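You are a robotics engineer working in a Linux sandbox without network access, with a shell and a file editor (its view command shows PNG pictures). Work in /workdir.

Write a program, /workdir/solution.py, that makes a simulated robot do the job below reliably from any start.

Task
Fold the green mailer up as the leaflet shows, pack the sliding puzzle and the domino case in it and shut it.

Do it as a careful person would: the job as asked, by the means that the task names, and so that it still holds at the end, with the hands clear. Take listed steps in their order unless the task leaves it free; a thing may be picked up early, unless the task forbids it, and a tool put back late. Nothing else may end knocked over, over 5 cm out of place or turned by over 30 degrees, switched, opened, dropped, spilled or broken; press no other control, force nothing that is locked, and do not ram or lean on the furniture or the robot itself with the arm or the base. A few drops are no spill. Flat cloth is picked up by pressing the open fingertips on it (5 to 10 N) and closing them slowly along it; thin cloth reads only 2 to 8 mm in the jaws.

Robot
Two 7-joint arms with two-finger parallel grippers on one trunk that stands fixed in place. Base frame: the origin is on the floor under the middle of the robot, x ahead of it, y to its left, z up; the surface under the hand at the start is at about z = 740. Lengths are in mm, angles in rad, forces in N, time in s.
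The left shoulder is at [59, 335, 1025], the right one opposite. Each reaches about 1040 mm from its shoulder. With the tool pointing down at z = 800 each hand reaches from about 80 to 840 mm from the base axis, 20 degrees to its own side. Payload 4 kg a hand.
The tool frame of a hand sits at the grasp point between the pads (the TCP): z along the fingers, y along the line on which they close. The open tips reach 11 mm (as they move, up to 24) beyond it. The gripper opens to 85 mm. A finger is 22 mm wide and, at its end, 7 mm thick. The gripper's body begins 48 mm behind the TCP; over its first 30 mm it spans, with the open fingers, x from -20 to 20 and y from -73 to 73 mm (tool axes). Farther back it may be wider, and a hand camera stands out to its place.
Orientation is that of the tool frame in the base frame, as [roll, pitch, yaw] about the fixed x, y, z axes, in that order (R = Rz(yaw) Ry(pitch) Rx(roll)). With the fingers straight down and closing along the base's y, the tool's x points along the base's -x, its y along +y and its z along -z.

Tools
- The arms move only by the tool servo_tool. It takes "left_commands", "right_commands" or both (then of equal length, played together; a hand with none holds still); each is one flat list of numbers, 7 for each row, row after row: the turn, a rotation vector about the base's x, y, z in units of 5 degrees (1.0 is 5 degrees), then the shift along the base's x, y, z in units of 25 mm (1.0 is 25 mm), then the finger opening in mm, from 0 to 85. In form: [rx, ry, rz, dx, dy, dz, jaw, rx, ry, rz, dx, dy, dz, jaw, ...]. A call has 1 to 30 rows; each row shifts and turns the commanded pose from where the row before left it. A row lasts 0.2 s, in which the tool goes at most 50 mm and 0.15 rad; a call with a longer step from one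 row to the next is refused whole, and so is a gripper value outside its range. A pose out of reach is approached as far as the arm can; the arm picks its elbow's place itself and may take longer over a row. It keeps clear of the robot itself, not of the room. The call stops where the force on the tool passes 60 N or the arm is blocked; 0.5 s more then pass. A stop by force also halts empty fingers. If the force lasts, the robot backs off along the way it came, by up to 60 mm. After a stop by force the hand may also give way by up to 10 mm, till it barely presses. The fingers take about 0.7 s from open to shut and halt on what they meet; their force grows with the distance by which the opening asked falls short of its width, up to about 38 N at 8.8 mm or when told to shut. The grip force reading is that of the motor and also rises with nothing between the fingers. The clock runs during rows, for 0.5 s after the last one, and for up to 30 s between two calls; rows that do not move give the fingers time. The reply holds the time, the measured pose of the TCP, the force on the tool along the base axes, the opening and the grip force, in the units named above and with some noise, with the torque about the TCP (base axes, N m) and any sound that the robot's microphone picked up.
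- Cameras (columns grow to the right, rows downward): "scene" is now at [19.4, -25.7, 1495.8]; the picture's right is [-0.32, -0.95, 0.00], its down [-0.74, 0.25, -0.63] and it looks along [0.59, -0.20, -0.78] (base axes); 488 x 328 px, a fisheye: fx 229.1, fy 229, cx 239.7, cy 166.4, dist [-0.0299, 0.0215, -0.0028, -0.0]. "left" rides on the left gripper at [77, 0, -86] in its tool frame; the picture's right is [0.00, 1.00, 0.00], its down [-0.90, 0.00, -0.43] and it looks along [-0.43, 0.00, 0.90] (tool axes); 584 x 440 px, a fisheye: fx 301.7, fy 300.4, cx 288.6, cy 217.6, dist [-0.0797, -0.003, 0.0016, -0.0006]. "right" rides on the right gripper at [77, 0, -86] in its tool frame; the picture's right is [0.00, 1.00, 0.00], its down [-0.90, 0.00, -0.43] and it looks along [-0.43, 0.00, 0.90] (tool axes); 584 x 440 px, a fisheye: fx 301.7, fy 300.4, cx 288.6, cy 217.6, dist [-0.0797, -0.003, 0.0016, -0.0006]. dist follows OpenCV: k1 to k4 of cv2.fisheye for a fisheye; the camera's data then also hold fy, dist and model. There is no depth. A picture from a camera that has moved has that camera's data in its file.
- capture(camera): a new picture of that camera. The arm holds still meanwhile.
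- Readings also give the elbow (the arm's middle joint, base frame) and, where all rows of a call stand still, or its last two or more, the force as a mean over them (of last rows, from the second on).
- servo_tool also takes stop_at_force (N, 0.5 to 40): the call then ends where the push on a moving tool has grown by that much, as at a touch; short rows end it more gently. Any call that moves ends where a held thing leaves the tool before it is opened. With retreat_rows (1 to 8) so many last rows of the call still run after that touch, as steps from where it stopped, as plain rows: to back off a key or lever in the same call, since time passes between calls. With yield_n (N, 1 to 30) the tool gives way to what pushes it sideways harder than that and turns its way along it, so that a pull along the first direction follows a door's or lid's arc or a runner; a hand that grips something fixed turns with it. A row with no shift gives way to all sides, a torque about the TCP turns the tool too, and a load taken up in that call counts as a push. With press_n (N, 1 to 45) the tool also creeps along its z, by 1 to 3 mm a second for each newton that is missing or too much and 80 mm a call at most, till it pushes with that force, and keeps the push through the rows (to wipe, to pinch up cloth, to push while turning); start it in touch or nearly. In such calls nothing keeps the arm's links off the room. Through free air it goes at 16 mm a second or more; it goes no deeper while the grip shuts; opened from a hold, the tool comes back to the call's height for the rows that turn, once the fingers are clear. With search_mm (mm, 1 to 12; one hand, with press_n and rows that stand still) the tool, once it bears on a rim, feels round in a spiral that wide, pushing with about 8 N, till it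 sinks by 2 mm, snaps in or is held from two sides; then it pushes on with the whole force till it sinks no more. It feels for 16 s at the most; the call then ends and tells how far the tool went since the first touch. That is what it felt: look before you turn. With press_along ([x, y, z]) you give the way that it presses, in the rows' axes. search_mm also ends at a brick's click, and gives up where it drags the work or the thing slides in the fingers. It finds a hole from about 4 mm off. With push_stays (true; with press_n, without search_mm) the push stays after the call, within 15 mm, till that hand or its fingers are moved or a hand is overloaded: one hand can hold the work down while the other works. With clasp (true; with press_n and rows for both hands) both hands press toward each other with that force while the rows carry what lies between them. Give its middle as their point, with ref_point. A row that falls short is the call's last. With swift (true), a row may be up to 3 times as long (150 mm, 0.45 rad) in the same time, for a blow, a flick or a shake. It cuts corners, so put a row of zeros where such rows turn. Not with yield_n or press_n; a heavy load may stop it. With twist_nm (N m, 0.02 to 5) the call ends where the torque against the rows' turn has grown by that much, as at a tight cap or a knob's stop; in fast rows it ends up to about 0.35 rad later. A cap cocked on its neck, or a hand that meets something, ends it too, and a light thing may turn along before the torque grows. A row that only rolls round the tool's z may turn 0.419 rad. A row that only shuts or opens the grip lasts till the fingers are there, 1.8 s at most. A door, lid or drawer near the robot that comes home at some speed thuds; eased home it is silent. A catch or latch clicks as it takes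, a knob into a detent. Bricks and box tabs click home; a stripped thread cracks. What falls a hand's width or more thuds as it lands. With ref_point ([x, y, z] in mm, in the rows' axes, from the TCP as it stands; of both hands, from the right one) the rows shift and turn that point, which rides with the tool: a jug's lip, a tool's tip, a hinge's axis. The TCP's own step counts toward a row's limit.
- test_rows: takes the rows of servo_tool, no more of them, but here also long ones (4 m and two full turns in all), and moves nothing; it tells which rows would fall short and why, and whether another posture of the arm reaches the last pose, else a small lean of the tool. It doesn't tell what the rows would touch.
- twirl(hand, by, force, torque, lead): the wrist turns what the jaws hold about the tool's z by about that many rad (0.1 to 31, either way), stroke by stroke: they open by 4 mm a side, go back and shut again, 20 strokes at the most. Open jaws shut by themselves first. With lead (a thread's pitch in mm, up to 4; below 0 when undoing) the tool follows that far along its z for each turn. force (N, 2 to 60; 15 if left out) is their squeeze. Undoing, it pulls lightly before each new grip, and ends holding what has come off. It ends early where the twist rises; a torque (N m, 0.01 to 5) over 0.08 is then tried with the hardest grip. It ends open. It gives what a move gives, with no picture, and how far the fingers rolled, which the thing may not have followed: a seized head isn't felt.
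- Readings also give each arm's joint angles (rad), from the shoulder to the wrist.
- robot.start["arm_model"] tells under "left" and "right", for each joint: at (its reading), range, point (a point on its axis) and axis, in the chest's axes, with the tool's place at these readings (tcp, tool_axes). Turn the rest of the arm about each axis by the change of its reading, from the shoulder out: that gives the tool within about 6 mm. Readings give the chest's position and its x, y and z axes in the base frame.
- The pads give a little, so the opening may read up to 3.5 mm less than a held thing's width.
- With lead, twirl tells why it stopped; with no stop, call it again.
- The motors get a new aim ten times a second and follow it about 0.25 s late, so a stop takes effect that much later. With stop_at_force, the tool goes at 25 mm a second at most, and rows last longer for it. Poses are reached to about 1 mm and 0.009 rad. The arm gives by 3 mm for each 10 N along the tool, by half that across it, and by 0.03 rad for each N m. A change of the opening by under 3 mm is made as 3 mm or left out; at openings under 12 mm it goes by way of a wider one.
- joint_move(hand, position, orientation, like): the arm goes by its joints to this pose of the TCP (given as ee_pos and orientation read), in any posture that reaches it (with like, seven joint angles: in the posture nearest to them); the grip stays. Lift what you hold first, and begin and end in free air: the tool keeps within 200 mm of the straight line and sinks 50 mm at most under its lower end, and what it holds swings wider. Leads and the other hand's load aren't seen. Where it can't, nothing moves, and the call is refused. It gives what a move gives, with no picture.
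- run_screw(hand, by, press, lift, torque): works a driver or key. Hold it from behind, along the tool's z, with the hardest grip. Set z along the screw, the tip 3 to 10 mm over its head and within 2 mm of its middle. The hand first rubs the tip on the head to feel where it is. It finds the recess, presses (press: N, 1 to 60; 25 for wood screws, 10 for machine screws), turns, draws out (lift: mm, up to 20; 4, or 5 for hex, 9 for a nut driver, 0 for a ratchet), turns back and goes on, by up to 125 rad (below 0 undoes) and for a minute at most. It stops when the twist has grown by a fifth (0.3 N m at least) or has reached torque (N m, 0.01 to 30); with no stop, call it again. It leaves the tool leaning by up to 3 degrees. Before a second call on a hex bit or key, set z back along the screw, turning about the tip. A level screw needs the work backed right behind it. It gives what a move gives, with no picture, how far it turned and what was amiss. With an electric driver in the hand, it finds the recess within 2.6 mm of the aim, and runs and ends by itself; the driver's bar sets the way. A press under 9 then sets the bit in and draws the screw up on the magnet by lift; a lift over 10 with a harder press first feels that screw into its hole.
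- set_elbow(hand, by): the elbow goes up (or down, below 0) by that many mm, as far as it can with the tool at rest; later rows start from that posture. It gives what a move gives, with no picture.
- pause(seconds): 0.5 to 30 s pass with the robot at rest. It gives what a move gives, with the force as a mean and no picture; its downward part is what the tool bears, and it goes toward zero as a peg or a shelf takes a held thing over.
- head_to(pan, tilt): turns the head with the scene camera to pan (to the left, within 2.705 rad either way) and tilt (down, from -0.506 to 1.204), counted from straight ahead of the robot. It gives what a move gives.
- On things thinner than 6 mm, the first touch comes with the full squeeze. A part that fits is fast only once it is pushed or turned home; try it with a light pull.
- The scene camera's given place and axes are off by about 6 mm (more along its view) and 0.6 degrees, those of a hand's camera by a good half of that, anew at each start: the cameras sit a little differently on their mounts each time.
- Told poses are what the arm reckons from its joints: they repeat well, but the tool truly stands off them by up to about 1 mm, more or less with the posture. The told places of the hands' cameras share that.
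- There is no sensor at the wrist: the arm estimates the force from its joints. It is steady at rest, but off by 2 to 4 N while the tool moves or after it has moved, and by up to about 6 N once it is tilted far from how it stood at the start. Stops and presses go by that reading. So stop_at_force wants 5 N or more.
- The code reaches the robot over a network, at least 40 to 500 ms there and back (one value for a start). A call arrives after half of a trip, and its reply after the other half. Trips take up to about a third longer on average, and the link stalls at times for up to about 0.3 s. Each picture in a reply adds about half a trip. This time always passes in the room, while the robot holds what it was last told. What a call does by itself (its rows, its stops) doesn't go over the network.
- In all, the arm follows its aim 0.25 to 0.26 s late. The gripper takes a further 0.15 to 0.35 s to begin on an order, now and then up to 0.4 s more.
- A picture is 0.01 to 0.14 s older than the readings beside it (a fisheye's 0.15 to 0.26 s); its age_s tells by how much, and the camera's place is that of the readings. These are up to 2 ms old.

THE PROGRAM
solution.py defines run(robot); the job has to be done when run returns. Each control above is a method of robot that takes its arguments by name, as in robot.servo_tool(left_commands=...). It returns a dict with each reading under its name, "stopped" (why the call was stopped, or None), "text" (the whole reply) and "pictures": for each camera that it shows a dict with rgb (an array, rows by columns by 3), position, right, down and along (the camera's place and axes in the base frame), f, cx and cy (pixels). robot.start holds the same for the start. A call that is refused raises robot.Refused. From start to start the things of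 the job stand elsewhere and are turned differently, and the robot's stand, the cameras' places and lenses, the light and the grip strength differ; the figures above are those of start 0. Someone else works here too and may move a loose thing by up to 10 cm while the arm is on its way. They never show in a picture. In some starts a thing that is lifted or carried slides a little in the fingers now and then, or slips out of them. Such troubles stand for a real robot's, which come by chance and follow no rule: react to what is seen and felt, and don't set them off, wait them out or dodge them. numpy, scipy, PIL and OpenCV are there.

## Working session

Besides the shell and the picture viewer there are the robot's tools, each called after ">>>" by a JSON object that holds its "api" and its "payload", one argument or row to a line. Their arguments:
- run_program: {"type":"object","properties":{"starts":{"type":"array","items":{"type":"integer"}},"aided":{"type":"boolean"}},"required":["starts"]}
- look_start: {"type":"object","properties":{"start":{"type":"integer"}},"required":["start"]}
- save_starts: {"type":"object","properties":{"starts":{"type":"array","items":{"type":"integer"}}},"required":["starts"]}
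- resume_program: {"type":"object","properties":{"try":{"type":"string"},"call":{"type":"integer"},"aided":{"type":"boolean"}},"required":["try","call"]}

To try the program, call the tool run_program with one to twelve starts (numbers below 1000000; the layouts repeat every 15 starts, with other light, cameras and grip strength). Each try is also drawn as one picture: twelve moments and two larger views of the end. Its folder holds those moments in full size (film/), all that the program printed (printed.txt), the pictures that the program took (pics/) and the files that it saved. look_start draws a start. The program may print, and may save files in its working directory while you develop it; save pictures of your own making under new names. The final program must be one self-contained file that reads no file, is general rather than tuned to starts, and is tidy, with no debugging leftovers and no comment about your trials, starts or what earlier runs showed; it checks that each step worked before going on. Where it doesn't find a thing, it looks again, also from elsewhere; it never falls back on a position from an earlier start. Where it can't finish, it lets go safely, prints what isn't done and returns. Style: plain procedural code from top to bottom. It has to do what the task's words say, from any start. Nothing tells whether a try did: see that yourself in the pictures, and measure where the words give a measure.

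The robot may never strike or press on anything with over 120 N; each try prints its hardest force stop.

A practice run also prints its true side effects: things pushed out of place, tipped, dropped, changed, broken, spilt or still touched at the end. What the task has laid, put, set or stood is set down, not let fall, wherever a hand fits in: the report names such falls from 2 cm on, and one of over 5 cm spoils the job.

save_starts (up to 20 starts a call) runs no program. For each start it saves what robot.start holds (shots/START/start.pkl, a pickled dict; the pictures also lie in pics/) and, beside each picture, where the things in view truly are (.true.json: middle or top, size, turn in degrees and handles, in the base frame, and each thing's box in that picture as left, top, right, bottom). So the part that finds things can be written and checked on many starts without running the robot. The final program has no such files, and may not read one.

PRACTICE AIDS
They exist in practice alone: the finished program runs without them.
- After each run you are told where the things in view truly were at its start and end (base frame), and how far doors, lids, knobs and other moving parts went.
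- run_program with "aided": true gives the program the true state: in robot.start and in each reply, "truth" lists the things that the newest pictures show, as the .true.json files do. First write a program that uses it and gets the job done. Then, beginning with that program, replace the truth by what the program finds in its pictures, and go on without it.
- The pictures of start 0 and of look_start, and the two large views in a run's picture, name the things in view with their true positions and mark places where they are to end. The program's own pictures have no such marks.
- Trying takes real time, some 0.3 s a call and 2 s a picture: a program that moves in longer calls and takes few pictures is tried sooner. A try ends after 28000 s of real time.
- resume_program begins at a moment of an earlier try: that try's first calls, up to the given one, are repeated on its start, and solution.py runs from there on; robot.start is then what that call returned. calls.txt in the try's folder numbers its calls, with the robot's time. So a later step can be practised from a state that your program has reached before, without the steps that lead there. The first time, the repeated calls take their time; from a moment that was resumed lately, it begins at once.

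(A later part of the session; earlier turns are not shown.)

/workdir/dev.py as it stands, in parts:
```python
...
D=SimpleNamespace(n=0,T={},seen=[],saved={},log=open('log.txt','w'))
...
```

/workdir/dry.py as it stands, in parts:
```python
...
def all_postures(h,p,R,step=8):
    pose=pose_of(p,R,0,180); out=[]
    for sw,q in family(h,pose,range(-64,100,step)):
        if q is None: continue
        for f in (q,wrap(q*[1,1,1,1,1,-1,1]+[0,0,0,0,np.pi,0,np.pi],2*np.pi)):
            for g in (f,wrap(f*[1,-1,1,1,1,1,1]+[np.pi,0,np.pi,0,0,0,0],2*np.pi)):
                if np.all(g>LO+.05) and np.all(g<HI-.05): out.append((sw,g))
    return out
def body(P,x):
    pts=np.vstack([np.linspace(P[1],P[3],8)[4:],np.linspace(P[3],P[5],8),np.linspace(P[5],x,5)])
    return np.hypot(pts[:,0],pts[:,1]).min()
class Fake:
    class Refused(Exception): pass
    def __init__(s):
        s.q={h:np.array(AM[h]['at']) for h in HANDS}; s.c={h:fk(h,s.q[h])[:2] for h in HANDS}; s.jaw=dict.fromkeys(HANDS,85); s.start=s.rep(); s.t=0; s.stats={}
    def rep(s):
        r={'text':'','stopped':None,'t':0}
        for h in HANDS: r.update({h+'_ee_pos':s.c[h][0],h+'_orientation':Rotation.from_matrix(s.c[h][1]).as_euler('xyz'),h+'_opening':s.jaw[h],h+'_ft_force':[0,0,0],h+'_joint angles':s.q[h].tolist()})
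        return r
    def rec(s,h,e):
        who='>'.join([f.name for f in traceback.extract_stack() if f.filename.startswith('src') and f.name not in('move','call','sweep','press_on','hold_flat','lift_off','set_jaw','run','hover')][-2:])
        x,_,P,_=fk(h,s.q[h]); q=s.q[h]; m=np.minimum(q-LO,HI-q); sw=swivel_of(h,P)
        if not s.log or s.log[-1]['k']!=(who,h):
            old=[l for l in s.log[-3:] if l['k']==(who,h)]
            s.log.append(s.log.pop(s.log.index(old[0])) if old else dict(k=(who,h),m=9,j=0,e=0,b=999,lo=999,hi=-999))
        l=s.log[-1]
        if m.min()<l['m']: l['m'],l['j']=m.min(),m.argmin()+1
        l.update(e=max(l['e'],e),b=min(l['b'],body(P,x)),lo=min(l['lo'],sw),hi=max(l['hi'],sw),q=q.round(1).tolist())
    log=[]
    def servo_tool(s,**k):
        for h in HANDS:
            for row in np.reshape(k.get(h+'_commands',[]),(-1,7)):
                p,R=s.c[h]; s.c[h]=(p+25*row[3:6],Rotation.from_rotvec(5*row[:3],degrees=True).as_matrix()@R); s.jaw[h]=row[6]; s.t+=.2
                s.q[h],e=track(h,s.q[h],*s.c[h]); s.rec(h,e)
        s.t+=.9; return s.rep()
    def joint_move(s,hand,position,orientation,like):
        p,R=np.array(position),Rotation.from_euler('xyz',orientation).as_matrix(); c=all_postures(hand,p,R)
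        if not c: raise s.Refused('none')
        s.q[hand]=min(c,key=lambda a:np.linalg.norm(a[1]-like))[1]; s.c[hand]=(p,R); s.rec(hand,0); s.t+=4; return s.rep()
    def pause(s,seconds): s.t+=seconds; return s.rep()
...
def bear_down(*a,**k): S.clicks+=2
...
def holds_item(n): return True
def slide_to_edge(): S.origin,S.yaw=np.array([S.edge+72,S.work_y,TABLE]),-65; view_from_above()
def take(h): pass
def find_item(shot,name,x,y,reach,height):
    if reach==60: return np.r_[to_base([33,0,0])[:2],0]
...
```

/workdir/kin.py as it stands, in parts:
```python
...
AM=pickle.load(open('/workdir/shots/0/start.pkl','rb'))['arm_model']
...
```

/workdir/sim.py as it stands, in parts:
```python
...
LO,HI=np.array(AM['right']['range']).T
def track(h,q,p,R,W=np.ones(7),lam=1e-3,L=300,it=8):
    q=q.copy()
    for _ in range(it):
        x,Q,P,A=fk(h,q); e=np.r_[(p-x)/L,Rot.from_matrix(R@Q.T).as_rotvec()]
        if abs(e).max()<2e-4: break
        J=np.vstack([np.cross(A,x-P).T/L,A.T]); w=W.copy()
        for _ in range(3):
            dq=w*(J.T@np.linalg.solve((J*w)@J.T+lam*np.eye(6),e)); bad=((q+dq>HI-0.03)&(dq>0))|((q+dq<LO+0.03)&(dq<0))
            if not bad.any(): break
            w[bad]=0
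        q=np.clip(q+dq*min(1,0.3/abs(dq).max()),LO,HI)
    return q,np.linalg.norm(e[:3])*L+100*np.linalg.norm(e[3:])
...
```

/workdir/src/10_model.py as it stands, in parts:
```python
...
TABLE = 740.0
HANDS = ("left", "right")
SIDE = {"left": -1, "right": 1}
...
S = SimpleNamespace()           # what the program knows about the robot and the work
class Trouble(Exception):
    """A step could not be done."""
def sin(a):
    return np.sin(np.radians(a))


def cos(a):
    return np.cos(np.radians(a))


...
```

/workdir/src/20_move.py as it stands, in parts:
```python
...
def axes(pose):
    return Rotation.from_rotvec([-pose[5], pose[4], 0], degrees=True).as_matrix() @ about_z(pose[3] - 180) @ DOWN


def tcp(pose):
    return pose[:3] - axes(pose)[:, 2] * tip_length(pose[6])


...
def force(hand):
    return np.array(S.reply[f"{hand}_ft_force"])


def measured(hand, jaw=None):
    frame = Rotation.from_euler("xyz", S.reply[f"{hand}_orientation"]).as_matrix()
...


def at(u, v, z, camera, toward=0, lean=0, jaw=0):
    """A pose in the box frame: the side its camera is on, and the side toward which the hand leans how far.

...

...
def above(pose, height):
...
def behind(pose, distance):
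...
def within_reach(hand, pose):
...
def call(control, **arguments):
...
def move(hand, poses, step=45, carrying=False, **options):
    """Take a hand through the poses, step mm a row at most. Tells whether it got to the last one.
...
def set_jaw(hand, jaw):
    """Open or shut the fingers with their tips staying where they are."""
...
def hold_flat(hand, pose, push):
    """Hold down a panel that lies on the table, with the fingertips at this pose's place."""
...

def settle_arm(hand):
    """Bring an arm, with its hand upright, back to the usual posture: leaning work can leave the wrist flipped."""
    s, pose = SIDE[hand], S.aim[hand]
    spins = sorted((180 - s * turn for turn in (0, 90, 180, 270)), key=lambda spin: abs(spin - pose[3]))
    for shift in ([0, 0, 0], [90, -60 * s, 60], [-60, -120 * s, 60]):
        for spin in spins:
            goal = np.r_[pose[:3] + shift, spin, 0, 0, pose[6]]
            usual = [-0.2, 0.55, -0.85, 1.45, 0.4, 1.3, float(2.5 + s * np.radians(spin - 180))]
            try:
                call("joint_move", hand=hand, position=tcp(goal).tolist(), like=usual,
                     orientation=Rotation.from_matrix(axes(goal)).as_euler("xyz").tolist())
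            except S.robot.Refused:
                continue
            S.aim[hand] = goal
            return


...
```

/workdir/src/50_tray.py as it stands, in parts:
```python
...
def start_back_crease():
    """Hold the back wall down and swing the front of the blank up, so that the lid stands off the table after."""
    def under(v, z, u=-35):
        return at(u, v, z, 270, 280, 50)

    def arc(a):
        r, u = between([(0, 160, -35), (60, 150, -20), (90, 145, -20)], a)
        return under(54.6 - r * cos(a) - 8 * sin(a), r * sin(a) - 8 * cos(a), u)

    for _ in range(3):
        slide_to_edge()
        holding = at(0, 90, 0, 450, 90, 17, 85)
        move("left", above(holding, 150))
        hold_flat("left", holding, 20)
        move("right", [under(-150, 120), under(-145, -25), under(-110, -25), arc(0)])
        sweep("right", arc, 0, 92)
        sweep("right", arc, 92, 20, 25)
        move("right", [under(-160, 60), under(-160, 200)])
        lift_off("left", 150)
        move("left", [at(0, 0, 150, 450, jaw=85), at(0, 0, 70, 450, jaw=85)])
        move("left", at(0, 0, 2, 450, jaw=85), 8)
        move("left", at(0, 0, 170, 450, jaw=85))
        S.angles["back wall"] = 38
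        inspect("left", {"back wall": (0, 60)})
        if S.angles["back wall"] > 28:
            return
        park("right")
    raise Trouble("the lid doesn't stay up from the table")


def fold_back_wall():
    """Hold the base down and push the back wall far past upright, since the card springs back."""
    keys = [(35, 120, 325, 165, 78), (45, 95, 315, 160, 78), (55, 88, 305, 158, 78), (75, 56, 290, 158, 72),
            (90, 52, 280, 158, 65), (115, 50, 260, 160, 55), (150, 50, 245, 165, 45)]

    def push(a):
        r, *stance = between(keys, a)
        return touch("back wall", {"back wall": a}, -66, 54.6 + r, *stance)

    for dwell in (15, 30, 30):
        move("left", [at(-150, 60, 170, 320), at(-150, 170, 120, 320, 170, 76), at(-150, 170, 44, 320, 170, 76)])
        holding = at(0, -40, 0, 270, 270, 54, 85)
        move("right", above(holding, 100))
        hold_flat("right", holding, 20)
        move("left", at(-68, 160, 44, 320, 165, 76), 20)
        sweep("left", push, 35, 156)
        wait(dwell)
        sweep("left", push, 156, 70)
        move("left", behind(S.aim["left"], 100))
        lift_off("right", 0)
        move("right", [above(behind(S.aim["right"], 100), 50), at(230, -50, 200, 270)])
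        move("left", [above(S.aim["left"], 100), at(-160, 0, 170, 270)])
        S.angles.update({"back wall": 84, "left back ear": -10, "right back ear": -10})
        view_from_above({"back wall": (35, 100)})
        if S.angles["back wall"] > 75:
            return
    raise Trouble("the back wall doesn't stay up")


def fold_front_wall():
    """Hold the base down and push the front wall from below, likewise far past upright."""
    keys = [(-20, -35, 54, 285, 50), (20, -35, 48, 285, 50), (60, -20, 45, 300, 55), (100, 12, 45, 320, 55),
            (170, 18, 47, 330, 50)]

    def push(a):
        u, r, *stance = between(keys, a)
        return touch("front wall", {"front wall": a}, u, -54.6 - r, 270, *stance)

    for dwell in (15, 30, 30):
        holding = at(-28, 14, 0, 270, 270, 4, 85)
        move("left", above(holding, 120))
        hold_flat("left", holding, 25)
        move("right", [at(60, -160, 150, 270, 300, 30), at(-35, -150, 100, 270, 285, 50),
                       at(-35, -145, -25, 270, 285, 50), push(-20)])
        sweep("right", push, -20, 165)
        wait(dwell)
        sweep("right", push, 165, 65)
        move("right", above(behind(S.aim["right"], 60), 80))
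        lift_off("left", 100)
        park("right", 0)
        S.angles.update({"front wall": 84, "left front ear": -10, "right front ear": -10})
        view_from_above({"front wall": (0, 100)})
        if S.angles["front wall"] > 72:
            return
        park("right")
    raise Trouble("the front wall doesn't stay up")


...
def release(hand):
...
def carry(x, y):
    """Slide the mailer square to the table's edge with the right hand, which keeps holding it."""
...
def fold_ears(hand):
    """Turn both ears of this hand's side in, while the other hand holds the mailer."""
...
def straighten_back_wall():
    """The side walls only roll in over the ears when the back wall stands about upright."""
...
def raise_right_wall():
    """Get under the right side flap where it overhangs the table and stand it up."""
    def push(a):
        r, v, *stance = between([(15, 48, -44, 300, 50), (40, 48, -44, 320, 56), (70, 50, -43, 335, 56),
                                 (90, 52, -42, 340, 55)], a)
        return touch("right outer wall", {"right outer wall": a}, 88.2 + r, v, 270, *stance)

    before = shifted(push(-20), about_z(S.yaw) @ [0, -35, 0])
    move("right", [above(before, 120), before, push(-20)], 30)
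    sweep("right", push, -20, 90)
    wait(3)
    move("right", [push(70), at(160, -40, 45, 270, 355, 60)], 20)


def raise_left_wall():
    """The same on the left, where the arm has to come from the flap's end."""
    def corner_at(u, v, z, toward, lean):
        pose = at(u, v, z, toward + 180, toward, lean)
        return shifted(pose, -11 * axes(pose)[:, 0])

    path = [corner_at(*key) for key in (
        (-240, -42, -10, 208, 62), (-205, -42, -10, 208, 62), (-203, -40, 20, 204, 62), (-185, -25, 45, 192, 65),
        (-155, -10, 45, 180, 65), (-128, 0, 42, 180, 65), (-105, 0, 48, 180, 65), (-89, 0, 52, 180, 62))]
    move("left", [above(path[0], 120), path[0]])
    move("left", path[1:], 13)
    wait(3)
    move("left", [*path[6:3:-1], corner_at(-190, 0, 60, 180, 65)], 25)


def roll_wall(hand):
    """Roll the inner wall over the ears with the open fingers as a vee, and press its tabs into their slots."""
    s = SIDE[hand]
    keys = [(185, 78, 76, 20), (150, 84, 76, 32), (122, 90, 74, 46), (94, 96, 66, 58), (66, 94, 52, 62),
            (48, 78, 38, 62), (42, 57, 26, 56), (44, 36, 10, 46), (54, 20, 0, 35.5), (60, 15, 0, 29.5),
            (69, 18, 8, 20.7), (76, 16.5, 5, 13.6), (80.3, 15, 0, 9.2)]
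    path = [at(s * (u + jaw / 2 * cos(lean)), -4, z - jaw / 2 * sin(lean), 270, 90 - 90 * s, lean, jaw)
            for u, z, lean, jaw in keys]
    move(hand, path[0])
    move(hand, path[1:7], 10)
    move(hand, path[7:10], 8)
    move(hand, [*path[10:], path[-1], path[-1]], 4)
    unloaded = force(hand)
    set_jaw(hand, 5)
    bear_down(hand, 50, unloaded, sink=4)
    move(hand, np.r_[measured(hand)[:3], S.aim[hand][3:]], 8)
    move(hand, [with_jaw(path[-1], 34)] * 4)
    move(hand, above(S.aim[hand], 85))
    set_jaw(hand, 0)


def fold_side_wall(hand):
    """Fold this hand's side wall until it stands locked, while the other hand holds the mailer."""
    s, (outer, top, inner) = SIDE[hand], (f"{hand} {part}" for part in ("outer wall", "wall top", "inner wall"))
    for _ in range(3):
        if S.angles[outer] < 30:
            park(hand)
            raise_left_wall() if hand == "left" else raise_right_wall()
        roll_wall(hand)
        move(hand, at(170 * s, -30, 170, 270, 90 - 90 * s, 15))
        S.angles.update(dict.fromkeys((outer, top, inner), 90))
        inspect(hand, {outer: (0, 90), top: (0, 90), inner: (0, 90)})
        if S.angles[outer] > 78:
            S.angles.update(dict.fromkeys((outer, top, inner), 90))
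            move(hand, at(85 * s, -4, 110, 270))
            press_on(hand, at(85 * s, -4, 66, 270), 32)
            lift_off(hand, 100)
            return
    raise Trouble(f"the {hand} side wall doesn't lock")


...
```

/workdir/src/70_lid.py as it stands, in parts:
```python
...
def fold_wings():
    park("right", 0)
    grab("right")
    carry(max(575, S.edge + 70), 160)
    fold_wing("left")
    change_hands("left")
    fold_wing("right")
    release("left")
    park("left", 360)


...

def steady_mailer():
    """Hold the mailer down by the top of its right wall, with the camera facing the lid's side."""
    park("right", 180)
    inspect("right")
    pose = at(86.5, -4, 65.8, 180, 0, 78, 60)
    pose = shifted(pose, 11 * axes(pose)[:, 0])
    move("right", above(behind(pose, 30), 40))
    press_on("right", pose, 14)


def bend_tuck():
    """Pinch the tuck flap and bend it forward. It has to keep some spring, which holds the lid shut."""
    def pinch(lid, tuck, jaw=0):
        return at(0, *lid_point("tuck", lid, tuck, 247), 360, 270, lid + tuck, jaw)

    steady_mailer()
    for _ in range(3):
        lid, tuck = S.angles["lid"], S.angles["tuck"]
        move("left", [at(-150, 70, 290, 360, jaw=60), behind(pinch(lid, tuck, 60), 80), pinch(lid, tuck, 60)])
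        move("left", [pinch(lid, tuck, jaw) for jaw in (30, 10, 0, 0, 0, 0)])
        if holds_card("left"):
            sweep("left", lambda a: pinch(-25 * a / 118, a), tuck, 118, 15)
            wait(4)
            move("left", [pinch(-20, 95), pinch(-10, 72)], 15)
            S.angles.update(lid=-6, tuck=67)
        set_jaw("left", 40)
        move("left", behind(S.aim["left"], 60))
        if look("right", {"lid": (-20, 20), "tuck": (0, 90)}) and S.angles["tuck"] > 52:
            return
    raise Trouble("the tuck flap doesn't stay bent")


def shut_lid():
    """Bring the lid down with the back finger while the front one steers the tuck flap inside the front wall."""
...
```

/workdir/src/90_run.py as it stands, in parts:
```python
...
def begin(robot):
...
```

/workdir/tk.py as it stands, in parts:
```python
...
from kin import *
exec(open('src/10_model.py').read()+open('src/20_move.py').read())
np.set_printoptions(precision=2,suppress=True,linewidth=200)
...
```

```bash
cd /workdir && python3 - <<'E'
p='src/20_move.py'; s=open(p).read()
s=s[:s.index('def settle_arm')]+'''def swing(hand, pose, joints=None):
    """Go to a pose in free air by the joints, into the given posture or the usual one. Tells whether it could."""
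    joints = joints or [-0.2, 0.55, -0.85, 1.45, 0.4, 1.3, float(2.5 + SIDE[hand] * np.radians(pose[3] - 180))]
    try:
        call("joint_move", hand=hand, position=tcp(pose).tolist(), like=joints,
             orientation=Rotation.from_matrix(axes(pose)).as_euler("xyz").tolist())
    except S.robot.Refused:
        return False
    S.aim[hand] = pose
    return True


def settle_arm(hand):
    """Bring an arm, with its hand upright, back to the usual posture: leaning work can leave the wrist flipped."""
    s, pose = SIDE[hand], S.aim[hand]
    spins = sorted((180 - s * turn for turn in (0, 90, 180, 270)), key=lambda spin: abs(spin - pose[3]))
    for shift in ([0, 0, 0], [90, -60 * s, 60], [-60, -120 * s, 60]):
        if any(swing(hand, np.r_[pose[:3] + shift, spin, 0, 0, pose[6]]) for spin in spins):
            return


def park(hand, camera=270, toward=0, lean=0, joints=None):
    """Raise a hand and stand it ready beside the mailer, with the arm in the given posture or the usual one."""
    pose = S.aim[hand]
    goal = at(SIDE[hand] * 300, 10, 260, camera, toward, lean, pose[6])
    move(hand, [above(pose, max(0, TABLE + 150 - pose[2])), np.r_[goal[:3], pose[3], pose[4:6] / 2, pose[6]]])
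    if not swing(hand, goal, joints):
        settle_arm(hand)
        move(hand, goal)
        swing(hand, goal, joints)


# For each kind of leaning work: camera side, side and angle of the lean, and the posture to begin it in, from which
# the arm keeps off its joint limits and off the trunk.
STANCES = {
    ("right", "front"): (270, 280, 50, None),
    ("right", "front wall"): (270, 280, 50, None),
    ("left", "back wall"): (320, 170, 30, None),
    ("left", "ears"): (270, 180, 30, None),
    ("right", "ears"): (270, 0, 30, None),
    ("left", "raise"): (388, 208, 40, None),
    ("right", "raise"): (270, 300, 50, None),
    ("left", "roll"): (270, 180, 40, None),
    ("right", "roll"): (270, 0, 60, None),
    ("left", "tuck"): (360, 0, 0, None)}


def get_ready(hand, work):
    park(hand, *STANCES[hand, work])


'''
open(p,'w').write(s)

p='src/50_tray.py'; s=open(p).read()
def rep(a,b):
    global s
    assert s.count(a)==1,(a,s.count(a)); s=s.replace(a,b)
rep('''        slide_to_edge()
        holding = at(0, 90''','''        slide_to_edge()
        get_ready("right", "front")
        holding = at(0, 90''')
rep('''        move("right", [under(-150, 120), under''','''        move("right", [under(-150, 100), under''')
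rep('''        move("right", [under(-160, 60), under(-160, 200)])''','''        move("right", [under(-150, 60), under(-130, 80, 200)])''')
rep('''        if S.angles["back wall"] > 28:
            return
        park("right")
''','''        if S.angles["back wall"] > 28:
            return
''')
rep('''        move("left", [at(-150, 60, 170, 320), at(-150, 170, 120, 320, 170, 76), at(-150, 170, 44, 320, 170, 76)])
''','''        get_ready("left", "back wall")
        get_ready("right", "front")
        move("left", [at(-150, 170, 120, 320, 170, 76), at(-150, 170, 44, 320, 170, 76)])
''')
rep('''        move("right", above(holding, 100))
        hold_flat("right", holding, 20)''','''        move("right", [at(120, -60, 90, 270, 270, 54, 85), above(holding, 50)])
        hold_flat("right", holding, 20)''')
rep('''        move("right", [above(behind(S.aim["right"], 100), 50), at(230, -50, 200, 270)])''','''        move("right", [at(0, -70, 50, 270, 270, 54, 85), at(230, -70, 110, 270, 290, 50)])''')
rep('''        holding = at(-28, 14, 0, 270, 270, 4, 85)
''','''        get_ready("right", "front wall")
        holding = at(-28, 14, 0, 270, 270, 4, 85)
''')
rep('''[at(60, -160, 150, 270, 300, 30), at(-35, -150, 100, 270, 285, 50),
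                       at(-35, -145, -25, 270, 285, 50), push(-20)])''','''[at(200, -140, 80, 270, 285, 50), at(-35, -145, 50, 270, 285, 50),
                       at(-35, -145, -25, 270, 285, 50), push(-20)])''')
rep('''        move("right", above(behind(S.aim["right"], 60), 80))
''','''        move("right", [behind(S.aim["right"], 50), at(230, -140, 110, 270, 300, 50)])
''')
rep('''            return
        park("right")
    raise Trouble("the front wall''','''            return
    raise Trouble("the front wall''')
rep('''    for _ in range(3):
        move(hand, at(190 * s, -60, 150, 270, 90 - 90 * s, 45))''','''    for _ in range(3):
        get_ready(hand, "ears")
        move(hand, at(190 * s, -60, 150, 270, 90 - 90 * s, 45))''')
rep('''    move("right", [above(before, 120), before, push(-20)], 30)''','''    get_ready("right", "raise")
    move("right", [above(before, 120), before, push(-20)], 30)''')
rep('''    move("right", [push(70), at(160, -40, 45, 270, 355, 60)], 20)''','''    move("right", [push(70), at(160, -40, 45, 270, 345, 56), at(260, -40, 80, 270, 345, 56)], 20)''')
rep('''    move("left", [above(path[0], 120), path[0]])''','''    get_ready("left", "raise")
    move("left", [above(path[0], 120), path[0]])''')
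rep('''corner_at(-190, 0, 60, 180, 65)], 25)''','''corner_at(-260, 0, 80, 180, 60)], 25)''')
rep('''    move(hand, path[0])
    move(hand, path[1:7], 10)''','''    get_ready(hand, "roll")
    move(hand, [behind(path[0], 70), path[0]])
    move(hand, path[1:7], 10)''')
a=s.index('    move(hand, [*path[10:], path[-1], path[-1]], 4)'); b=s.index('def fold_side_wall(')
s=s[:a]+'''    move(hand, [*path[10:], path[-1], path[-1]], 4)
    leaning = at(85 * s, 20, 22, 270, 270, 32, 10)
    move(hand, leaning, 6)
    bear_down(hand, 45, force(hand), sink=12)
    move(hand, np.r_[measured(hand)[:3], S.aim[hand][3:]], 8)
    set_jaw(hand, 34)
    move(hand, [behind(S.aim[hand], 40), at(85 * s, -4, 110, 270, 270, 10)])


'''+s[b:]
rep('''            park(hand)
            raise_left_wall() if hand == "left" else raise_right_wall()
''','''            raise_left_wall() if hand == "left" else raise_right_wall()
        if hand == "left":
            S.angles[outer] = 52
            park(hand)
            carry(max(S.edge + 25, 540), 200)
''')
open(p,'w').write(s)
p='src/70_lid.py'; s=open(p).read()
rep('''    steady_mailer()
    for _ in range(3):''','''    get_ready("left", "tuck")
    steady_mailer()
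    for _ in range(3):''')
rep('''    release("left")
    park("left", 360)
''','''    release("left")
''')
open(p,'w').write(s)
E
cat > srch.py <<'E'
"""srch.py hand work : search the starting posture of a stance"""
from dry import *
import dry as DD, copy
from multiprocessing import Pool
def setup(edge,y,kind):
    R=Fake(); begin(R); S.edge,S.work_y=edge,y
    S.origin,S.yaw={'blank':(np.array([edge+72,y,740.]),-65),'edge':(np.array([edge+25,y,740.]),-90),'roll':(np.array([max(edge+25,540),200,740.]),-90),'lid':(np.array([max(edge+70,575),160,740.]),-90)}[kind]
    return R
JOBS={('right','front'):('blank',lambda:(start_back_crease(),fold_back_wall())),('right','front wall'):('blank',fold_front_wall),('left','back wall'):('blank',fold_back_wall),
 ('left','ears'):('edge',lambda:fold_ears('left')),('right','ears'):('edge',lambda:(fold_ears('right'),straighten_back_wall())),('left','raise'):('edge',raise_left_wall),('right','raise'):('edge',raise_right_wall),
 ('left','roll'):('roll',lambda:roll_wall('left')),('right','roll'):('edge',lambda:roll_wall('right')),('left','tuck'):('lid',lambda:(bend_tuck(),shut_lid()))}
def score(arg):
    key,q=arg; kind,job=JOBS[key]; STANCES[key]=(*STANCES[key][:3],q); L=[]
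    for edge,y in ((410,200),(410,250),(460,200),(510,200),(510,250)):
        R=setup(edge,y,kind); R.log.clear(); job(); park(key[0]); log=[l for l in R.log if l['k'][1]==key[0]]
        L+=log[[i for i,l in enumerate(log) if l['k'][0].endswith('swing')][0]:-1]
    w=min(L,key=lambda l:l['m']); return w['m'],f"{q} margin j{w['j']} {w['m']:.2f} ({w['k'][0][-22:]}) err {max(l['e'] for l in L):.0f} body {min(l['b'] for l in L):.0f} sw {min(l['lo'] for l in L):.0f}..{max(l['hi'] for l in L):.0f}"
if __name__=='__main__':
    for key in [k for k in JOBS if len(sys.argv)<2 or f'{k[0][0]}:{k[1]}' in sys.argv]:
        setup(440,215,JOBS[key][0]); p=at(SIDE[key[0]]*300,10,260,*STANCES[key][:3]); C=[(sw,g.round(1).tolist()) for sw,g in all_postures(key[0],tcp(p),axes(p),12) if g[1]>0]
        print('==',key,STANCES[key][:3])
        with Pool() as P:
            for (sw,_),(m,t) in zip(C,P.map(score,[(key,g) for _,g in C])):
                if m>0.04: print('  ',sw,t)
E
nproc; time OMP_NUM_THREADS=1 python3 srch.py
```

```text
2
== ('right', 'front') (270, 280, 50)
   -64 [1.2, 0.9, 1.6, 1.9, -1.8, 1.2, -1.8] margin j4 0.04 (start_back_crease) err 32 body 1 sw -83..40
   -64 [1.2, 0.9, 1.6, 1.9, 1.3, -1.2, 1.3] margin j4 0.05 (start_back_crease) err 30 body 2 sw -83..40
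   -52 [1.2, 0.8, 1.5, 1.9, -1.8, 1.0, -1.8] margin j4 0.04 (start_back_crease) err 31 body 4 sw -77..40
   -52 [1.2, 0.8, 1.5, 1.9, 1.4, -1.0, 1.4] margin j4 0.05 (start_back_crease) err 31 body 4 sw -77..40
   -40 [1.1, 0.7, 1.3, 1.9, -1.7, 0.9, -1.7] margin j4 0.05 (start_back_crease) err 31 body 2 sw -67..40
   -28 [1.0, 0.5, 1.0, 1.9, -1.7, 0.7, -1.7] margin j5 0.04 (start_back_crease) err 32 body 2 sw -53..40
== ('right', 'front wall') (270, 280, 50)
Still running in the background as job /tmp/bash_jobs.1000/0cd94589649a (pid 6548).
```

```bash
cd /workdir && cat /tmp/bash_jobs.1000/0cd94589649a/stdout | cut -c1-200; cat /tmp/bash_jobs.1000/0cd94589649a/rc 2>/dev/null
```

```text
2
== ('right', 'front') (270, 280, 50)
   -64 [1.2, 0.9, 1.6, 1.9, -1.8, 1.2, -1.8] margin j4 0.04 (start_back_crease) err 32 body 1 sw -83..40
   -64 [1.2, 0.9, 1.6, 1.9, 1.3, -1.2, 1.3] margin j4 0.05 (start_back_crease) err 30 body 2 sw -83..40
   -52 [1.2, 0.8, 1.5, 1.9, -1.8, 1.0, -1.8] margin j4 0.04 (start_back_crease) err 31 body 4 sw -77..40
   -52 [1.2, 0.8, 1.5, 1.9, 1.4, -1.0, 1.4] margin j4 0.05 (start_back_crease) err 31 body 4 sw -77..40
   -40 [1.1, 0.7, 1.3, 1.9, -1.7, 0.9, -1.7] margin j4 0.05 (start_back_crease) err 31 body 2 sw -67..40
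   -28 [1.0, 0.5, 1.0, 1.9, -1.7, 0.7, -1.7] margin j5 0.04 (start_back_crease) err 32 body 2 sw -53..40
== ('right', 'front wall') (270, 280, 50)
```

```bash
cd /workdir && kill -- -$(cat /tmp/bash_jobs.1000/0cd94589649a/pid); python3 - <<'E'
p='src/50_tray.py'; s=open(p).read()
def rep(a,b):
    global s
    assert s.count(a)==1,(a,s.count(a)); s=s.replace(a,b)
rep('''[under(-150, 60), under(-130, 80, 200)]''','''[under(-150, 60), at(120, -130, 140, 270, 290, 20)]''')
rep('''[at(120, -60, 90, 270, 270, 54, 85), above(holding, 50)]''','''[at(120, -50, 110, 270, 280, 40, 85), above(holding, 50)]''')
rep('''at(230, -70, 110, 270, 290, 50)''','''at(200, -70, 140, 270, 290, 20)''')
rep('''at(200, -140, 80, 270, 285, 50), at(-35, -145, 50''','''at(120, -140, 120, 270, 285, 30), at(-35, -145, 50''')
rep('''at(230, -140, 110, 270, 300, 50)''','''at(200, -120, 140, 270, 300, 20)''')
open(p,'w').write(s)
p='src/20_move.py'; s=open(p).read()
s=s.replace('(270, 280, 50, None)','(270, 290, 20, None)').replace('(270, 300, 50, None)','(270, 300, 25, None)')
open(p,'w').write(s)
p='kin.py'; s=open(p).read()
a=s.index('def fk'); b=s.index('def ik')
s=s[:a]+'''_M={}
for _h,_m in AM.items():
    if _h not in('left','right'): continue
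    _a=np.array(_m['axis'],float); _a/=np.linalg.norm(_a,axis=1)[:,None]; _K=np.array([[[0,-a[2],a[1]],[a[2],0,-a[0]],[-a[1],a[0],0]] for a in _a])
    _M[_h]=(_a,np.array(_m['point'],float),_K,_K@_K,np.array(_m['at']),np.array(_m['tcp']),np.array(_m['tool_axes']).T)
def fk(h,q):
    a,p,K,K2,q0,x,X=_M[h]; d=(q-q0)[:,None,None]; T=np.zeros((7,4,4)); T[:,3,3]=1
    T[:,:3,:3]=np.eye(3)+np.sin(d)*K+(1-np.cos(d))*K2; T[:,:3,3]=p-(T[:,:3,:3]@p[:,:,None])[:,:,0]
    for i in range(1,7): T[i]=T[i-1]@T[i]
    R,t=T[:,:3,:3],T[:,:3,3]+[0,0,1025.]
    return R[6]@x+t[6],R[6]@X,(R@p[:,:,None])[:,:,0]+t,(R@a[:,:,None])[:,:,0]
'''+s[b:]
open(p,'w').write(s)
p='sim.py'; s=open(p).read()
s=s.replace("Rot.from_matrix(R@Q.T).as_rotvec()","cv2.Rodrigues(R@Q.T)[0][:,0]").replace("J=np.vstack([np.cross(A,x-P).T/L,A.T])","D=x-P; J=np.vstack([(A[:,[1,2,0]]*D[:,[2,0,1]]-A[:,[2,0,1]]*D[:,[1,2,0]]).T/L,A.T])").replace('2e-4','1e-3')
open(p,'w').write(s)
p='dry.py'; s=open(p).read()
s=s.replace("""        p,R=np.array(position),Rotation.from_euler('xyz',orientation).as_matrix(); c=all_postures(hand,p,R)
        if not c: raise s.Refused('none')
        s.q[hand]=min(c,key=lambda a:np.linalg.norm(a[1]-like))[1];""","""        p,R=np.array(position),Rotation.from_euler('xyz',orientation).as_matrix(); q,e=track(hand,np.clip(like,LO+.1,HI-.1),p,R,it=30)
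        if e>1:
            c=all_postures(hand,p,R)
            if not c: raise s.Refused('none')
            q=min(c,key=lambda a:np.linalg.norm(a[1]-like))[1]
        s.q[hand]=q;""")
s=s.replace("traceback.extract_stack()","stack()").replace("class Fake:","""def stack():
    f,o=sys._getframe(),[]
    while f: o.append(SimpleNamespace(name=f.f_code.co_name,filename=f.f_code.co_filename)); f=f.f_back
    return o[::-1]
class Fake:
    only=None""").replace("""        for h in HANDS:
            for row in""","""        for h in HANDS:
            if s.only and h!=s.only: continue
            for row in""").replace("""    def joint_move(s,hand,position,orientation,like):
""","""    def joint_move(s,hand,position,orientation,like):
        if s.only and hand!=s.only: return s.rep()
""")
open(p,'w').write(s)
p='srch.py'; s=open(p).read()
s=s.replace("R.log.clear(); job()","R.only=key[0]; R.log.clear(); job()").replace("((410,200),(410,250),(460,200),(510,200),(510,250))","((410,200),(410,250),(510,200))").replace("if g[1]>0]","if g[1]>0 and sw>-30]").replace("if m>0.04: print('  ',sw,t)","if m>0.1: print('  ',sw,t,flush=True)")
open(p,'w').write(s)
E
time OMP_NUM_THREADS=1 timeout 500 python3 srch.py
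```

```text
== ('right', 'front') (270, 290, 20)
   -28 [0.8, 0.7, 0.8, 1.2, -0.7, 1.2, -2.7] margin j6 0.15 (<genexpr>>swing) err 0 body 257 sw -33..38
   -28 [0.8, 0.7, 0.8, 1.2, 2.5, -1.2, 0.4] margin j6 0.15 (<genexpr>>swing) err 0 body 260 sw -32..38
   -16 [0.6, 0.6, 0.5, 1.2, -0.5, 1.1, -2.8] margin j6 0.15 (<genexpr>>swing) err 0 body 209 sw -32..38
   -16 [0.6, 0.6, 0.5, 1.2, 2.7, -1.1, 0.3] margin j6 0.15 (<genexpr>>swing) err 0 body 213 sw -31..38
   -4 [0.4, 0.6, 0.1, 1.2, 2.9, -1.1, 0.2] margin j6 0.15 (<genexpr>>swing) err 0 body 166 sw -15..38
   44 [-0.1, 0.8, -1.0, 1.1, 0.7, 1.2, 2.8] margin j7 0.13 (park>swing) err 0 body 290 sw 11..48
   44 [-0.1, 0.8, -1.0, 1.1, -2.5, -1.2, -0.4] margin j6 0.15 (<genexpr>>swing) err 0 body 41 sw -52..48
   56 [-0.1, 0.9, -1.3, 1.1, 0.9, 1.3, 2.7] margin j6 0.15 (<genexpr>>swing) err 0 body 290 sw 34..62
   56 [-0.1, 0.9, -1.3, 1.1, -2.3, -1.3, -0.5] margin j6 0.15 (<genexpr>>swing) err 0 body 290 sw 33..61
   68 [-0.2, 1.0, -1.5, 1.1, 1.1, 1.4, 2.6] margin j6 0.15 (<genexpr>>swing) err 0 body 290 sw 38..74
   68 [-0.2, 1.0, -1.5, 1.1, -2.1, -1.4, -0.6] margin j6 0.15 (<genexpr>>swing) err 0 body 290 sw 38..74
   80 [-0.2, 1.1, -1.6, 1.1, 1.2, 1.5, 2.5] margin j6 0.15 (<genexpr>>swing) err 0 body 290 sw 38..82
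   80 [-0.2, 1.1, -1.6, 1.1, -1.9, -1.5, -0.6] margin j6 0.15 (<genexpr>>swing) err 0 body 290 sw 38..83
   92 [-0.1, 1.2, -1.8, 1.1, 1.4, 1.6, 2.5] margin j6 0.15 (<genexpr>>swing) err 0 body 290 sw 38..94
   92 [-0.1, 1.2, -1.8, 1.1, -1.7, -1.6, -0.7] margin j6 0.15 (<genexpr>>swing) err 0 body 290 sw 38..95
== ('right', 'front wall') (270, 290, 20)
== ('left', 'back wall') (320, 170, 30)
   56 [-1.6, 0.8, -1.5, 1.6, 0.3, 1.4, 2.0] margin j7 0.22 (fold_back_wall) err 0 body 444 sw 41..85
   68 [-1.6, 0.9, -1.6, 1.6, 0.4, 1.4, 1.8] margin j7 0.32 (fold_back_wall) err 0 body 456 sw 48..93
   68 [-1.6, 0.9, -1.6, 1.6, -2.7, -1.4, -1.3] margin j5 0.21 (fold_back_wall) err 0 body 456 sw 48..93
   80 [-1.6, 1.1, -1.8, 1.6, 0.6, 1.5, 1.7] margin j2 0.27 (fold_back_wall) err 0 body 474 sw 59..105
   80 [-1.6, 1.1, -1.8, 1.6, -2.6, -1.5, -1.5] margin j2 0.27 (fold_back_wall) err 0 body 474 sw 59..105
   92 [-1.5, 1.2, -1.9, 1.6, 0.7, 1.6, 1.5] margin j6 0.17 (park) err 0 body 483 sw 69..115
   92 [-1.5, 1.2, -1.9, 1.6, -2.5, -1.6, -1.6] margin j6 0.19 (park) err 0 body 482 sw 67..113
== ('left', 'ears') (270, 180, 30)
   -28 [-0.3, 0.7, 0.8, 1.2, -0.7, 1.8, -2.1] margin j6 0.18 (park>swing) err 0 body 342 sw -33..-18
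   -28 [-0.3, 0.7, 0.8, 1.2, 2.4, -1.8, 1.0] margin j6 0.18 (park>swing) err 0 body 342 sw -33..-18
   -16 [-0.5, 0.6, 0.5, 1.2, -0.6, 1.8, -2.2] margin j6 0.27 (park>swing) err 0 body 359 sw -21..-4
   -16 [-0.5, 0.6, 0.5, 1.2, 2.6, -1.8, 0.9] margin j5 0.21 (park) err 0 body 360 sw -20..-2
   -4 [-0.6, 0.6, 0.1, 1.2, -0.5, 1.7, -2.4] margin j4 0.31 (fold_ears>fold_ear) err 0 body 374 sw -8..16
   -4 [-0.6, 0.6, 0.1, 1.2, 2.7, -1.7, 0.8] margin j5 0.10 (park) err 0 body 374 sw -8..16
   8 [-0.8, 0.6, -0.2, 1.2, -0.3, 1.6, -2.5] margin j7 0.28 (fold_ears) err 0 body 385 sw 1..36
   20 [-1.0, 0.7, -0.5, 1.2, -0.1, 1.6, -2.6] margin j7 0.13 (fold_ears) err 0 body 401 sw 9..40
   56 [-1.2, 0.9, -1.2, 1.2, -2.8, -1.6, 0.1] margin j5 0.15 (fold_ears) err 0 body 468 sw 38..67
   68 [-1.2, 1.0, -1.4, 1.2, -2.7, -1.7, 0.0] margin j5 0.30 (fold_ears) err 0 body 475 sw 46..77
   80 [-1.2, 1.1, -1.6, 1.2, -2.5, -1.7, -0.1] margin j6 0.29 (park>swing) err 0 body 475 sw 55..88
   92 [-1.2, 1.2, -1.8, 1.2, -2.4, -1.8, -0.2] margin j6 0.20 (park>swing) err 0 body 475 sw 73..100
== ('right', 'ears') (270, 0, 30)
   -28 [0.9, 0.5, 1.1, 1.7, 2.2, -1.4, 0.4] margin j4 0.14 (fold_ears>fold_ear) err 0 body 143 sw -39..-22
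   -16 [0.7, 0.4, 0.7, 1.7, 2.3, -1.3, 0.3] margin j4 0.14 (fold_ears>fold_ear) err 0 body 197 sw -26..-7
   -4 [0.3, 0.3, 0.2, 1.7, 2.5, -1.1, 0.1] margin j4 0.16 (fold_ears>fold_ear) err 0 body 263 sw -9..43
   8 [-0.1, 0.4, -0.3, 1.7, 2.7, -1.0, -0.0] margin j4 0.17 (fold_ears>fold_ear) err 0 body 311 sw -3..96
   44 [-0.6, 0.7, -1.3, 1.7, 0.2, 1.0, 2.5] margin j4 0.18 (fold_ears>fold_ear) err 0 body 316 sw 15..73
   56 [-0.6, 0.8, -1.5, 1.6, 0.5, 1.0, 2.3] margin j4 0.17 (fold_ears>fold_ear) err 0 body 296 sw 8..96
   56 [-0.6, 0.8, -1.5, 1.6, -2.7, -1.0, -0.8] margin j4 0.17 (fold_ears>fold_ear) err 0 body 299 sw 9..92
   68 [-0.6, 0.9, -1.6, 1.6, 0.7, 1.1, 2.1] margin j4 0.17 (fold_ears>fold_ear) err 0 body 337 sw 19..97
   68 [-0.6, 0.9, -1.6, 1.6, -2.5, -1.1, -1.0] margin j4 0.17 (fold_ears>fold_ear) err 0 body 337 sw 19..97
   80 [-0.6, 1.1, -1.8, 1.6, 0.8, 1.2, 2.0] margin j4 0.18 (fold_ears>fold_ear) err 0 body 304 sw -6..97
   92 [-0.5, 1.2, -1.9, 1.7, 1.0, 1.4, 1.9] margin j4 0.18 (fold_ears>fold_ear) err 0 body 337 sw 26..106
   92 [-0.5, 1.2, -1.9, 1.7, -2.2, -1.4, -1.3] margin j4 0.18 (fold_ears>fold_ear) err 0 body 337 sw 26..105
== ('left', 'raise') (388, 208, 40)multiprocessing.pool.RemoteTraceback: 
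"""
Traceback (most recent call last):
  File "/workdir/srch.py", line 17, in score
    w=min(L,key=lambda l:l['m']); return w['m'],f"{q} margin j{w['j']} {w['m']:.2f} ({w['k'][0][-22:]}) err {max(l['e'] for l in L):.0f} body {min(l['b'] for l in L):.0f} sw {min(l['lo'] for l in L):.0f}..{max(l['hi'] for l in L):.0f}"
ValueError: min() iterable argument is empty
"""

The above exception was the direct cause of the following exception:

Traceback (most recent call last):
  File "/workdir/srch.py", line 23, in <module>
    for (sw,_),(m,t) in zip(C,P.map(score,[(key,g) for _,g in C])):
                              ~~~~~^^^^^^^^^^^^^^^^^^^^^^^^^^^^^^
ValueError: min() iterable argument is empty

real	6m7.834s
user	10m55.566s
sys	0m0.326s
```

```bash
cd /workdir && python3 - <<'E'
p='src/20_move.py'; s=open(p).read()
s=s.replace('''    goal = at(SIDE[hand] * 300, 10, 260, camera, toward, lean, pose[6])
    move(hand, [above(pose, max(0, TABLE + 150 - pose[2])), np.r_[goal[:3], pose[3], pose[4:6] / 2, pose[6]]])''','''    goal = within_reach(hand, at(SIDE[hand] * 300, 10, 240, camera, toward, lean, pose[6]))
    aside = within_reach(hand, np.r_[goal[:3], pose[3], pose[4:6] / 2, pose[6]])
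    move(hand, [above(pose, max(0, TABLE + 150 - pose[2])), aside])''')
open(p,'w').write(s)
p='dry.py'; s=open(p).read()
s=s.replace("        if not s.log or s.log[-1]['k']","        s.flat.append(dict(k=who,m=m.min(),j=m.argmin()+1,e=e,b=body(P,x),sw=sw))\n        if not s.log or s.log[-1]['k']").replace("    log=[]\n","    log=[]; flat=[]\n")
open(p,'w').write(s)
p='srch.py'; s=open(p).read()
a=s.index("        R=setup(edge"); b=s.index("if __name__")
s=s[:a]+'''        R=setup(edge,y,kind); R.only=key[0]; R.flat.clear(); job(); park(key[0]); log=R.flat
        L+=[l for l in log[[i for i,l in enumerate(log) if l['k'].endswith('swing')][0]:] if not l['k'].endswith('swing')]
        if min(l['m'] for l in L)<0.04: break
    w=min(L,key=lambda l:l['m']); return w['m'],f"{q} margin j{w['j']} {w['m']:.2f} ({w['k'][-22:]}) err {max(l['e'] for l in L):.0f} body {min(l['b'] for l in L):.0f} sw {min(l['sw'] for l in L):.0f}..{max(l['sw'] for l in L):.0f}"
'''+s[b:].replace("p=at(SIDE[key[0]]*300,10,260,*STANCES[key][:3])","p=within_reach(key[0],at(SIDE[key[0]]*300,10,240,*STANCES[key][:3]))").replace("if m>0.1:","if m>0.07:")
open(p,'w').write(s)
E
time OMP_NUM_THREADS=1 timeout 550 python3 srch.py "r:front wall" l:raise r:raise l:roll r:roll l:tuck
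```

```text
== ('right', 'front wall') (270, 290, 20)
   -28 [0.8, 0.7, 0.8, 1.2, 2.4, -1.1, 0.5] margin j5 0.08 (fold_front_wall) err 0 body 140 sw -31..54
   32 [-0.0, 0.7, -0.8, 1.2, 0.5, 1.1, 2.9] margin j7 0.15 (fold_front_wall) err 0 body 6 sw -57..38
   68 [-0.2, 1.0, -1.4, 1.2, -2.1, -1.3, -0.6] margin j7 0.16 (fold_front_wall>park) err 0 body 140 sw -28..67
   80 [-0.2, 1.1, -1.6, 1.2, 1.3, 1.5, 2.5] margin j4 0.21 (fold_front_wall) err 0 body 140 sw 31..82
   80 [-0.2, 1.1, -1.6, 1.2, -1.9, -1.5, -0.6] margin j4 0.21 (fold_front_wall) err 0 body 140 sw 30..80
   92 [-0.1, 1.2, -1.8, 1.2, 1.4, 1.6, 2.5] margin j7 0.12 (fold_front_wall>park) err 0 body 140 sw 5..93
   92 [-0.1, 1.2, -1.8, 1.2, -1.7, -1.6, -0.7] margin j5 0.15 (fold_front_wall) err 0 body 140 sw 5..94
== ('left', 'raise') (388, 208, 40)
   -16 [-0.6, 0.6, 0.5, 1.6, 2.3, -1.6, -0.8] margin j6 0.13 (park) err 0 body 429 sw -18..-8
   -4 [-0.8, 0.5, 0.1, 1.5, 2.4, -1.5, -0.9] margin j6 0.23 (park) err 0 body 439 sw -4..8
   8 [-1.0, 0.5, -0.2, 1.5, -0.6, 1.4, 2.1] margin j7 0.10 (raise_left_wall) err 0 body 450 sw 6..21
   8 [-1.0, 0.5, -0.2, 1.5, 2.6, -1.4, -1.0] margin j5 0.20 (park) err 0 body 450 sw 7..21
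   20 [-1.2, 0.6, -0.6, 1.5, -0.4, 1.3, 1.9] margin j6 0.37 (park) err 0 body 468 sw 20..39
   32 [-1.4, 0.7, -0.9, 1.5, -0.2, 1.2, 1.8] margin j6 0.40 (park) err 0 body 487 sw 33..52
   44 [-1.5, 0.8, -1.1, 1.5, -0.0, 1.2, 1.6] margin j6 0.40 (park) err 0 body 506 sw 45..63
   56 [-1.5, 0.9, -1.3, 1.5, 0.2, 1.2, 1.4] margin j6 0.38 (park) err 0 body 524 sw 58..74
   56 [-1.5, 0.9, -1.3, 1.5, -3.0, -1.2, -1.7] margin j5 0.08 (raise_left_wall) err 0 body 523 sw 57..73
   68 [-1.5, 1.0, -1.5, 1.5, 0.4, 1.3, 1.3] margin j6 0.34 (park) err 0 body 537 sw 69..84
   68 [-1.5, 1.0, -1.5, 1.5, -2.8, -1.3, -1.9] margin j5 0.28 (raise_left_wall) err 0 body 537 sw 69..84
   80 [-1.5, 1.2, -1.7, 1.5, 0.5, 1.3, 1.1] margin j6 0.27 (park) err 1 body 537 sw 80..95
   80 [-1.5, 1.2, -1.7, 1.5, -2.6, -1.3, -2.0] margin j6 0.27 (park) err 1 body 537 sw 80..95
   92 [-1.5, 1.3, -1.8, 1.5, 0.7, 1.4, 1.0] margin j2 0.20 (raise_left_wall) err 0 body 537 sw 89..105
   92 [-1.5, 1.3, -1.8, 1.5, -2.4, -1.4, -2.2] margin j2 0.18 (raise_left_wall) err 0 body 537 sw 90..106
== ('right', 'raise') (270, 300, 25)
== ('left', 'roll') (270, 180, 40)
   -4 [-0.6, 0.8, 0.1, 0.9, -0.6, 1.8, -2.4] margin j6 0.12 (roll_wall) err 0 body 306 sw -25..10
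   -4 [-0.6, 0.8, 0.1, 0.9, 2.5, -1.8, 0.7] margin j6 0.12 (roll_wall) err 0 body 305 sw -26..10
   8 [-0.7, 0.9, -0.1, 0.9, 2.7, -1.8, 0.6] margin j5 0.19 (roll_wall) err 0 body 327 sw -17..17
   68 [-1.0, 1.1, -1.3, 0.9, -2.8, -1.7, 0.1] margin j5 0.12 (roll_wall) err 0 body 300 sw -28..79
   80 [-1.1, 1.2, -1.5, 0.9, -2.6, -1.8, -0.0] margin j4 0.23 (roll_wall) err 0 body 411 sw 17..93
   92 [-1.0, 1.3, -1.7, 0.9, -2.4, -1.8, -0.1] margin j4 0.24 (roll_wall) err 0 body 461 sw 46..106
== ('right', 'roll') (270, 0, 60)
   -28 [0.5, 0.7, 0.8, 1.9, 1.8, -1.7, 1.0] margin j6 0.22 (roll_wall) err 0 body 5 sw -60..-20
   -16 [0.3, 0.6, 0.5, 1.9, 1.9, -1.5, 0.9] margin j5 0.30 (park) err 0 body 21 sw -50..-7
   -4 [0.0, 0.5, 0.2, 1.9, 2.0, -1.3, 0.9] margin j5 0.21 (park) err 0 body 28 sw -43..8
   8 [-0.3, 0.6, -0.2, 1.9, 2.1, -1.1, 0.8] margin j5 0.15 (park) err 0 body 36 sw -39..28
   20 [-0.5, 0.6, -0.6, 1.9, 2.2, -1.0, 0.7] margin j5 0.15 (roll_wall) err 0 body 127 sw -32..54
   80 [-0.9, 1.3, -1.6, 1.9, 0.5, 0.7, 2.5] margin j7 0.15 (roll_wall) err 0 body 168 sw -6..97
   80 [-0.9, 1.3, -1.6, 1.9, -2.7, -0.7, -0.6] margin j5 0.08 (park) err 0 body 159 sw -8..96
   92 [-0.8, 1.4, -1.8, 1.9, 0.7, 0.8, 2.3] margin j2 0.22 (roll_wall) err 0 body 215 sw 8..107
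   92 [-0.8, 1.4, -1.8, 1.9, -2.4, -0.8, -0.8] margin j2 0.22 (roll_wall) err 0 body 215 sw 8..107
== ('left', 'tuck') (360, 0, 0)
   -28 [0.1, 0.7, 0.8, 1.2, -0.4, 1.4, 2.1] margin j4 0.13 (bend_tuck) err 0 body 103 sw -56..-10
   -28 [0.1, 0.7, 0.8, 1.2, 2.7, -1.4, -1.0] margin j4 0.14 (bend_tuck) err 0 body 241 sw -33..-0
   -16 [0.0, 0.6, 0.5, 1.2, -0.3, 1.4, 2.0] margin j4 0.13 (bend_tuck) err 0 body 168 sw -43..-1
   -16 [0.0, 0.6, 0.5, 1.2, 2.9, -1.4, -1.1] margin j5 0.09 (bend_tuck) err 0 body 169 sw -42..-1
   -4 [-0.2, 0.6, 0.1, 1.2, -0.1, 1.4, 1.9] margin j4 0.12 (bend_tuck) err 0 body 111 sw -62..-3
   8 [-0.4, 0.6, -0.2, 1.2, 0.1, 1.4, 1.7] margin j4 0.12 (bend_tuck) err 1 body 79 sw -85..11
   20 [-0.5, 0.6, -0.5, 1.2, 0.3, 1.4, 1.6] margin j4 0.15 (bend_tuck) err 0 body 241 sw -20..22
   32 [-0.6, 0.7, -0.8, 1.2, 0.5, 1.5, 1.5] margin j6 0.13 (bend_tuck) err 0 body 214 sw -27..35
   68 [-0.8, 1.0, -1.5, 1.2, 1.0, 1.7, 1.2] margin j6 0.11 (bend_tuck) err 0 body 206 sw -29..69
real	0m13.125s
user	0m19.962s
sys	0m0.310s
```

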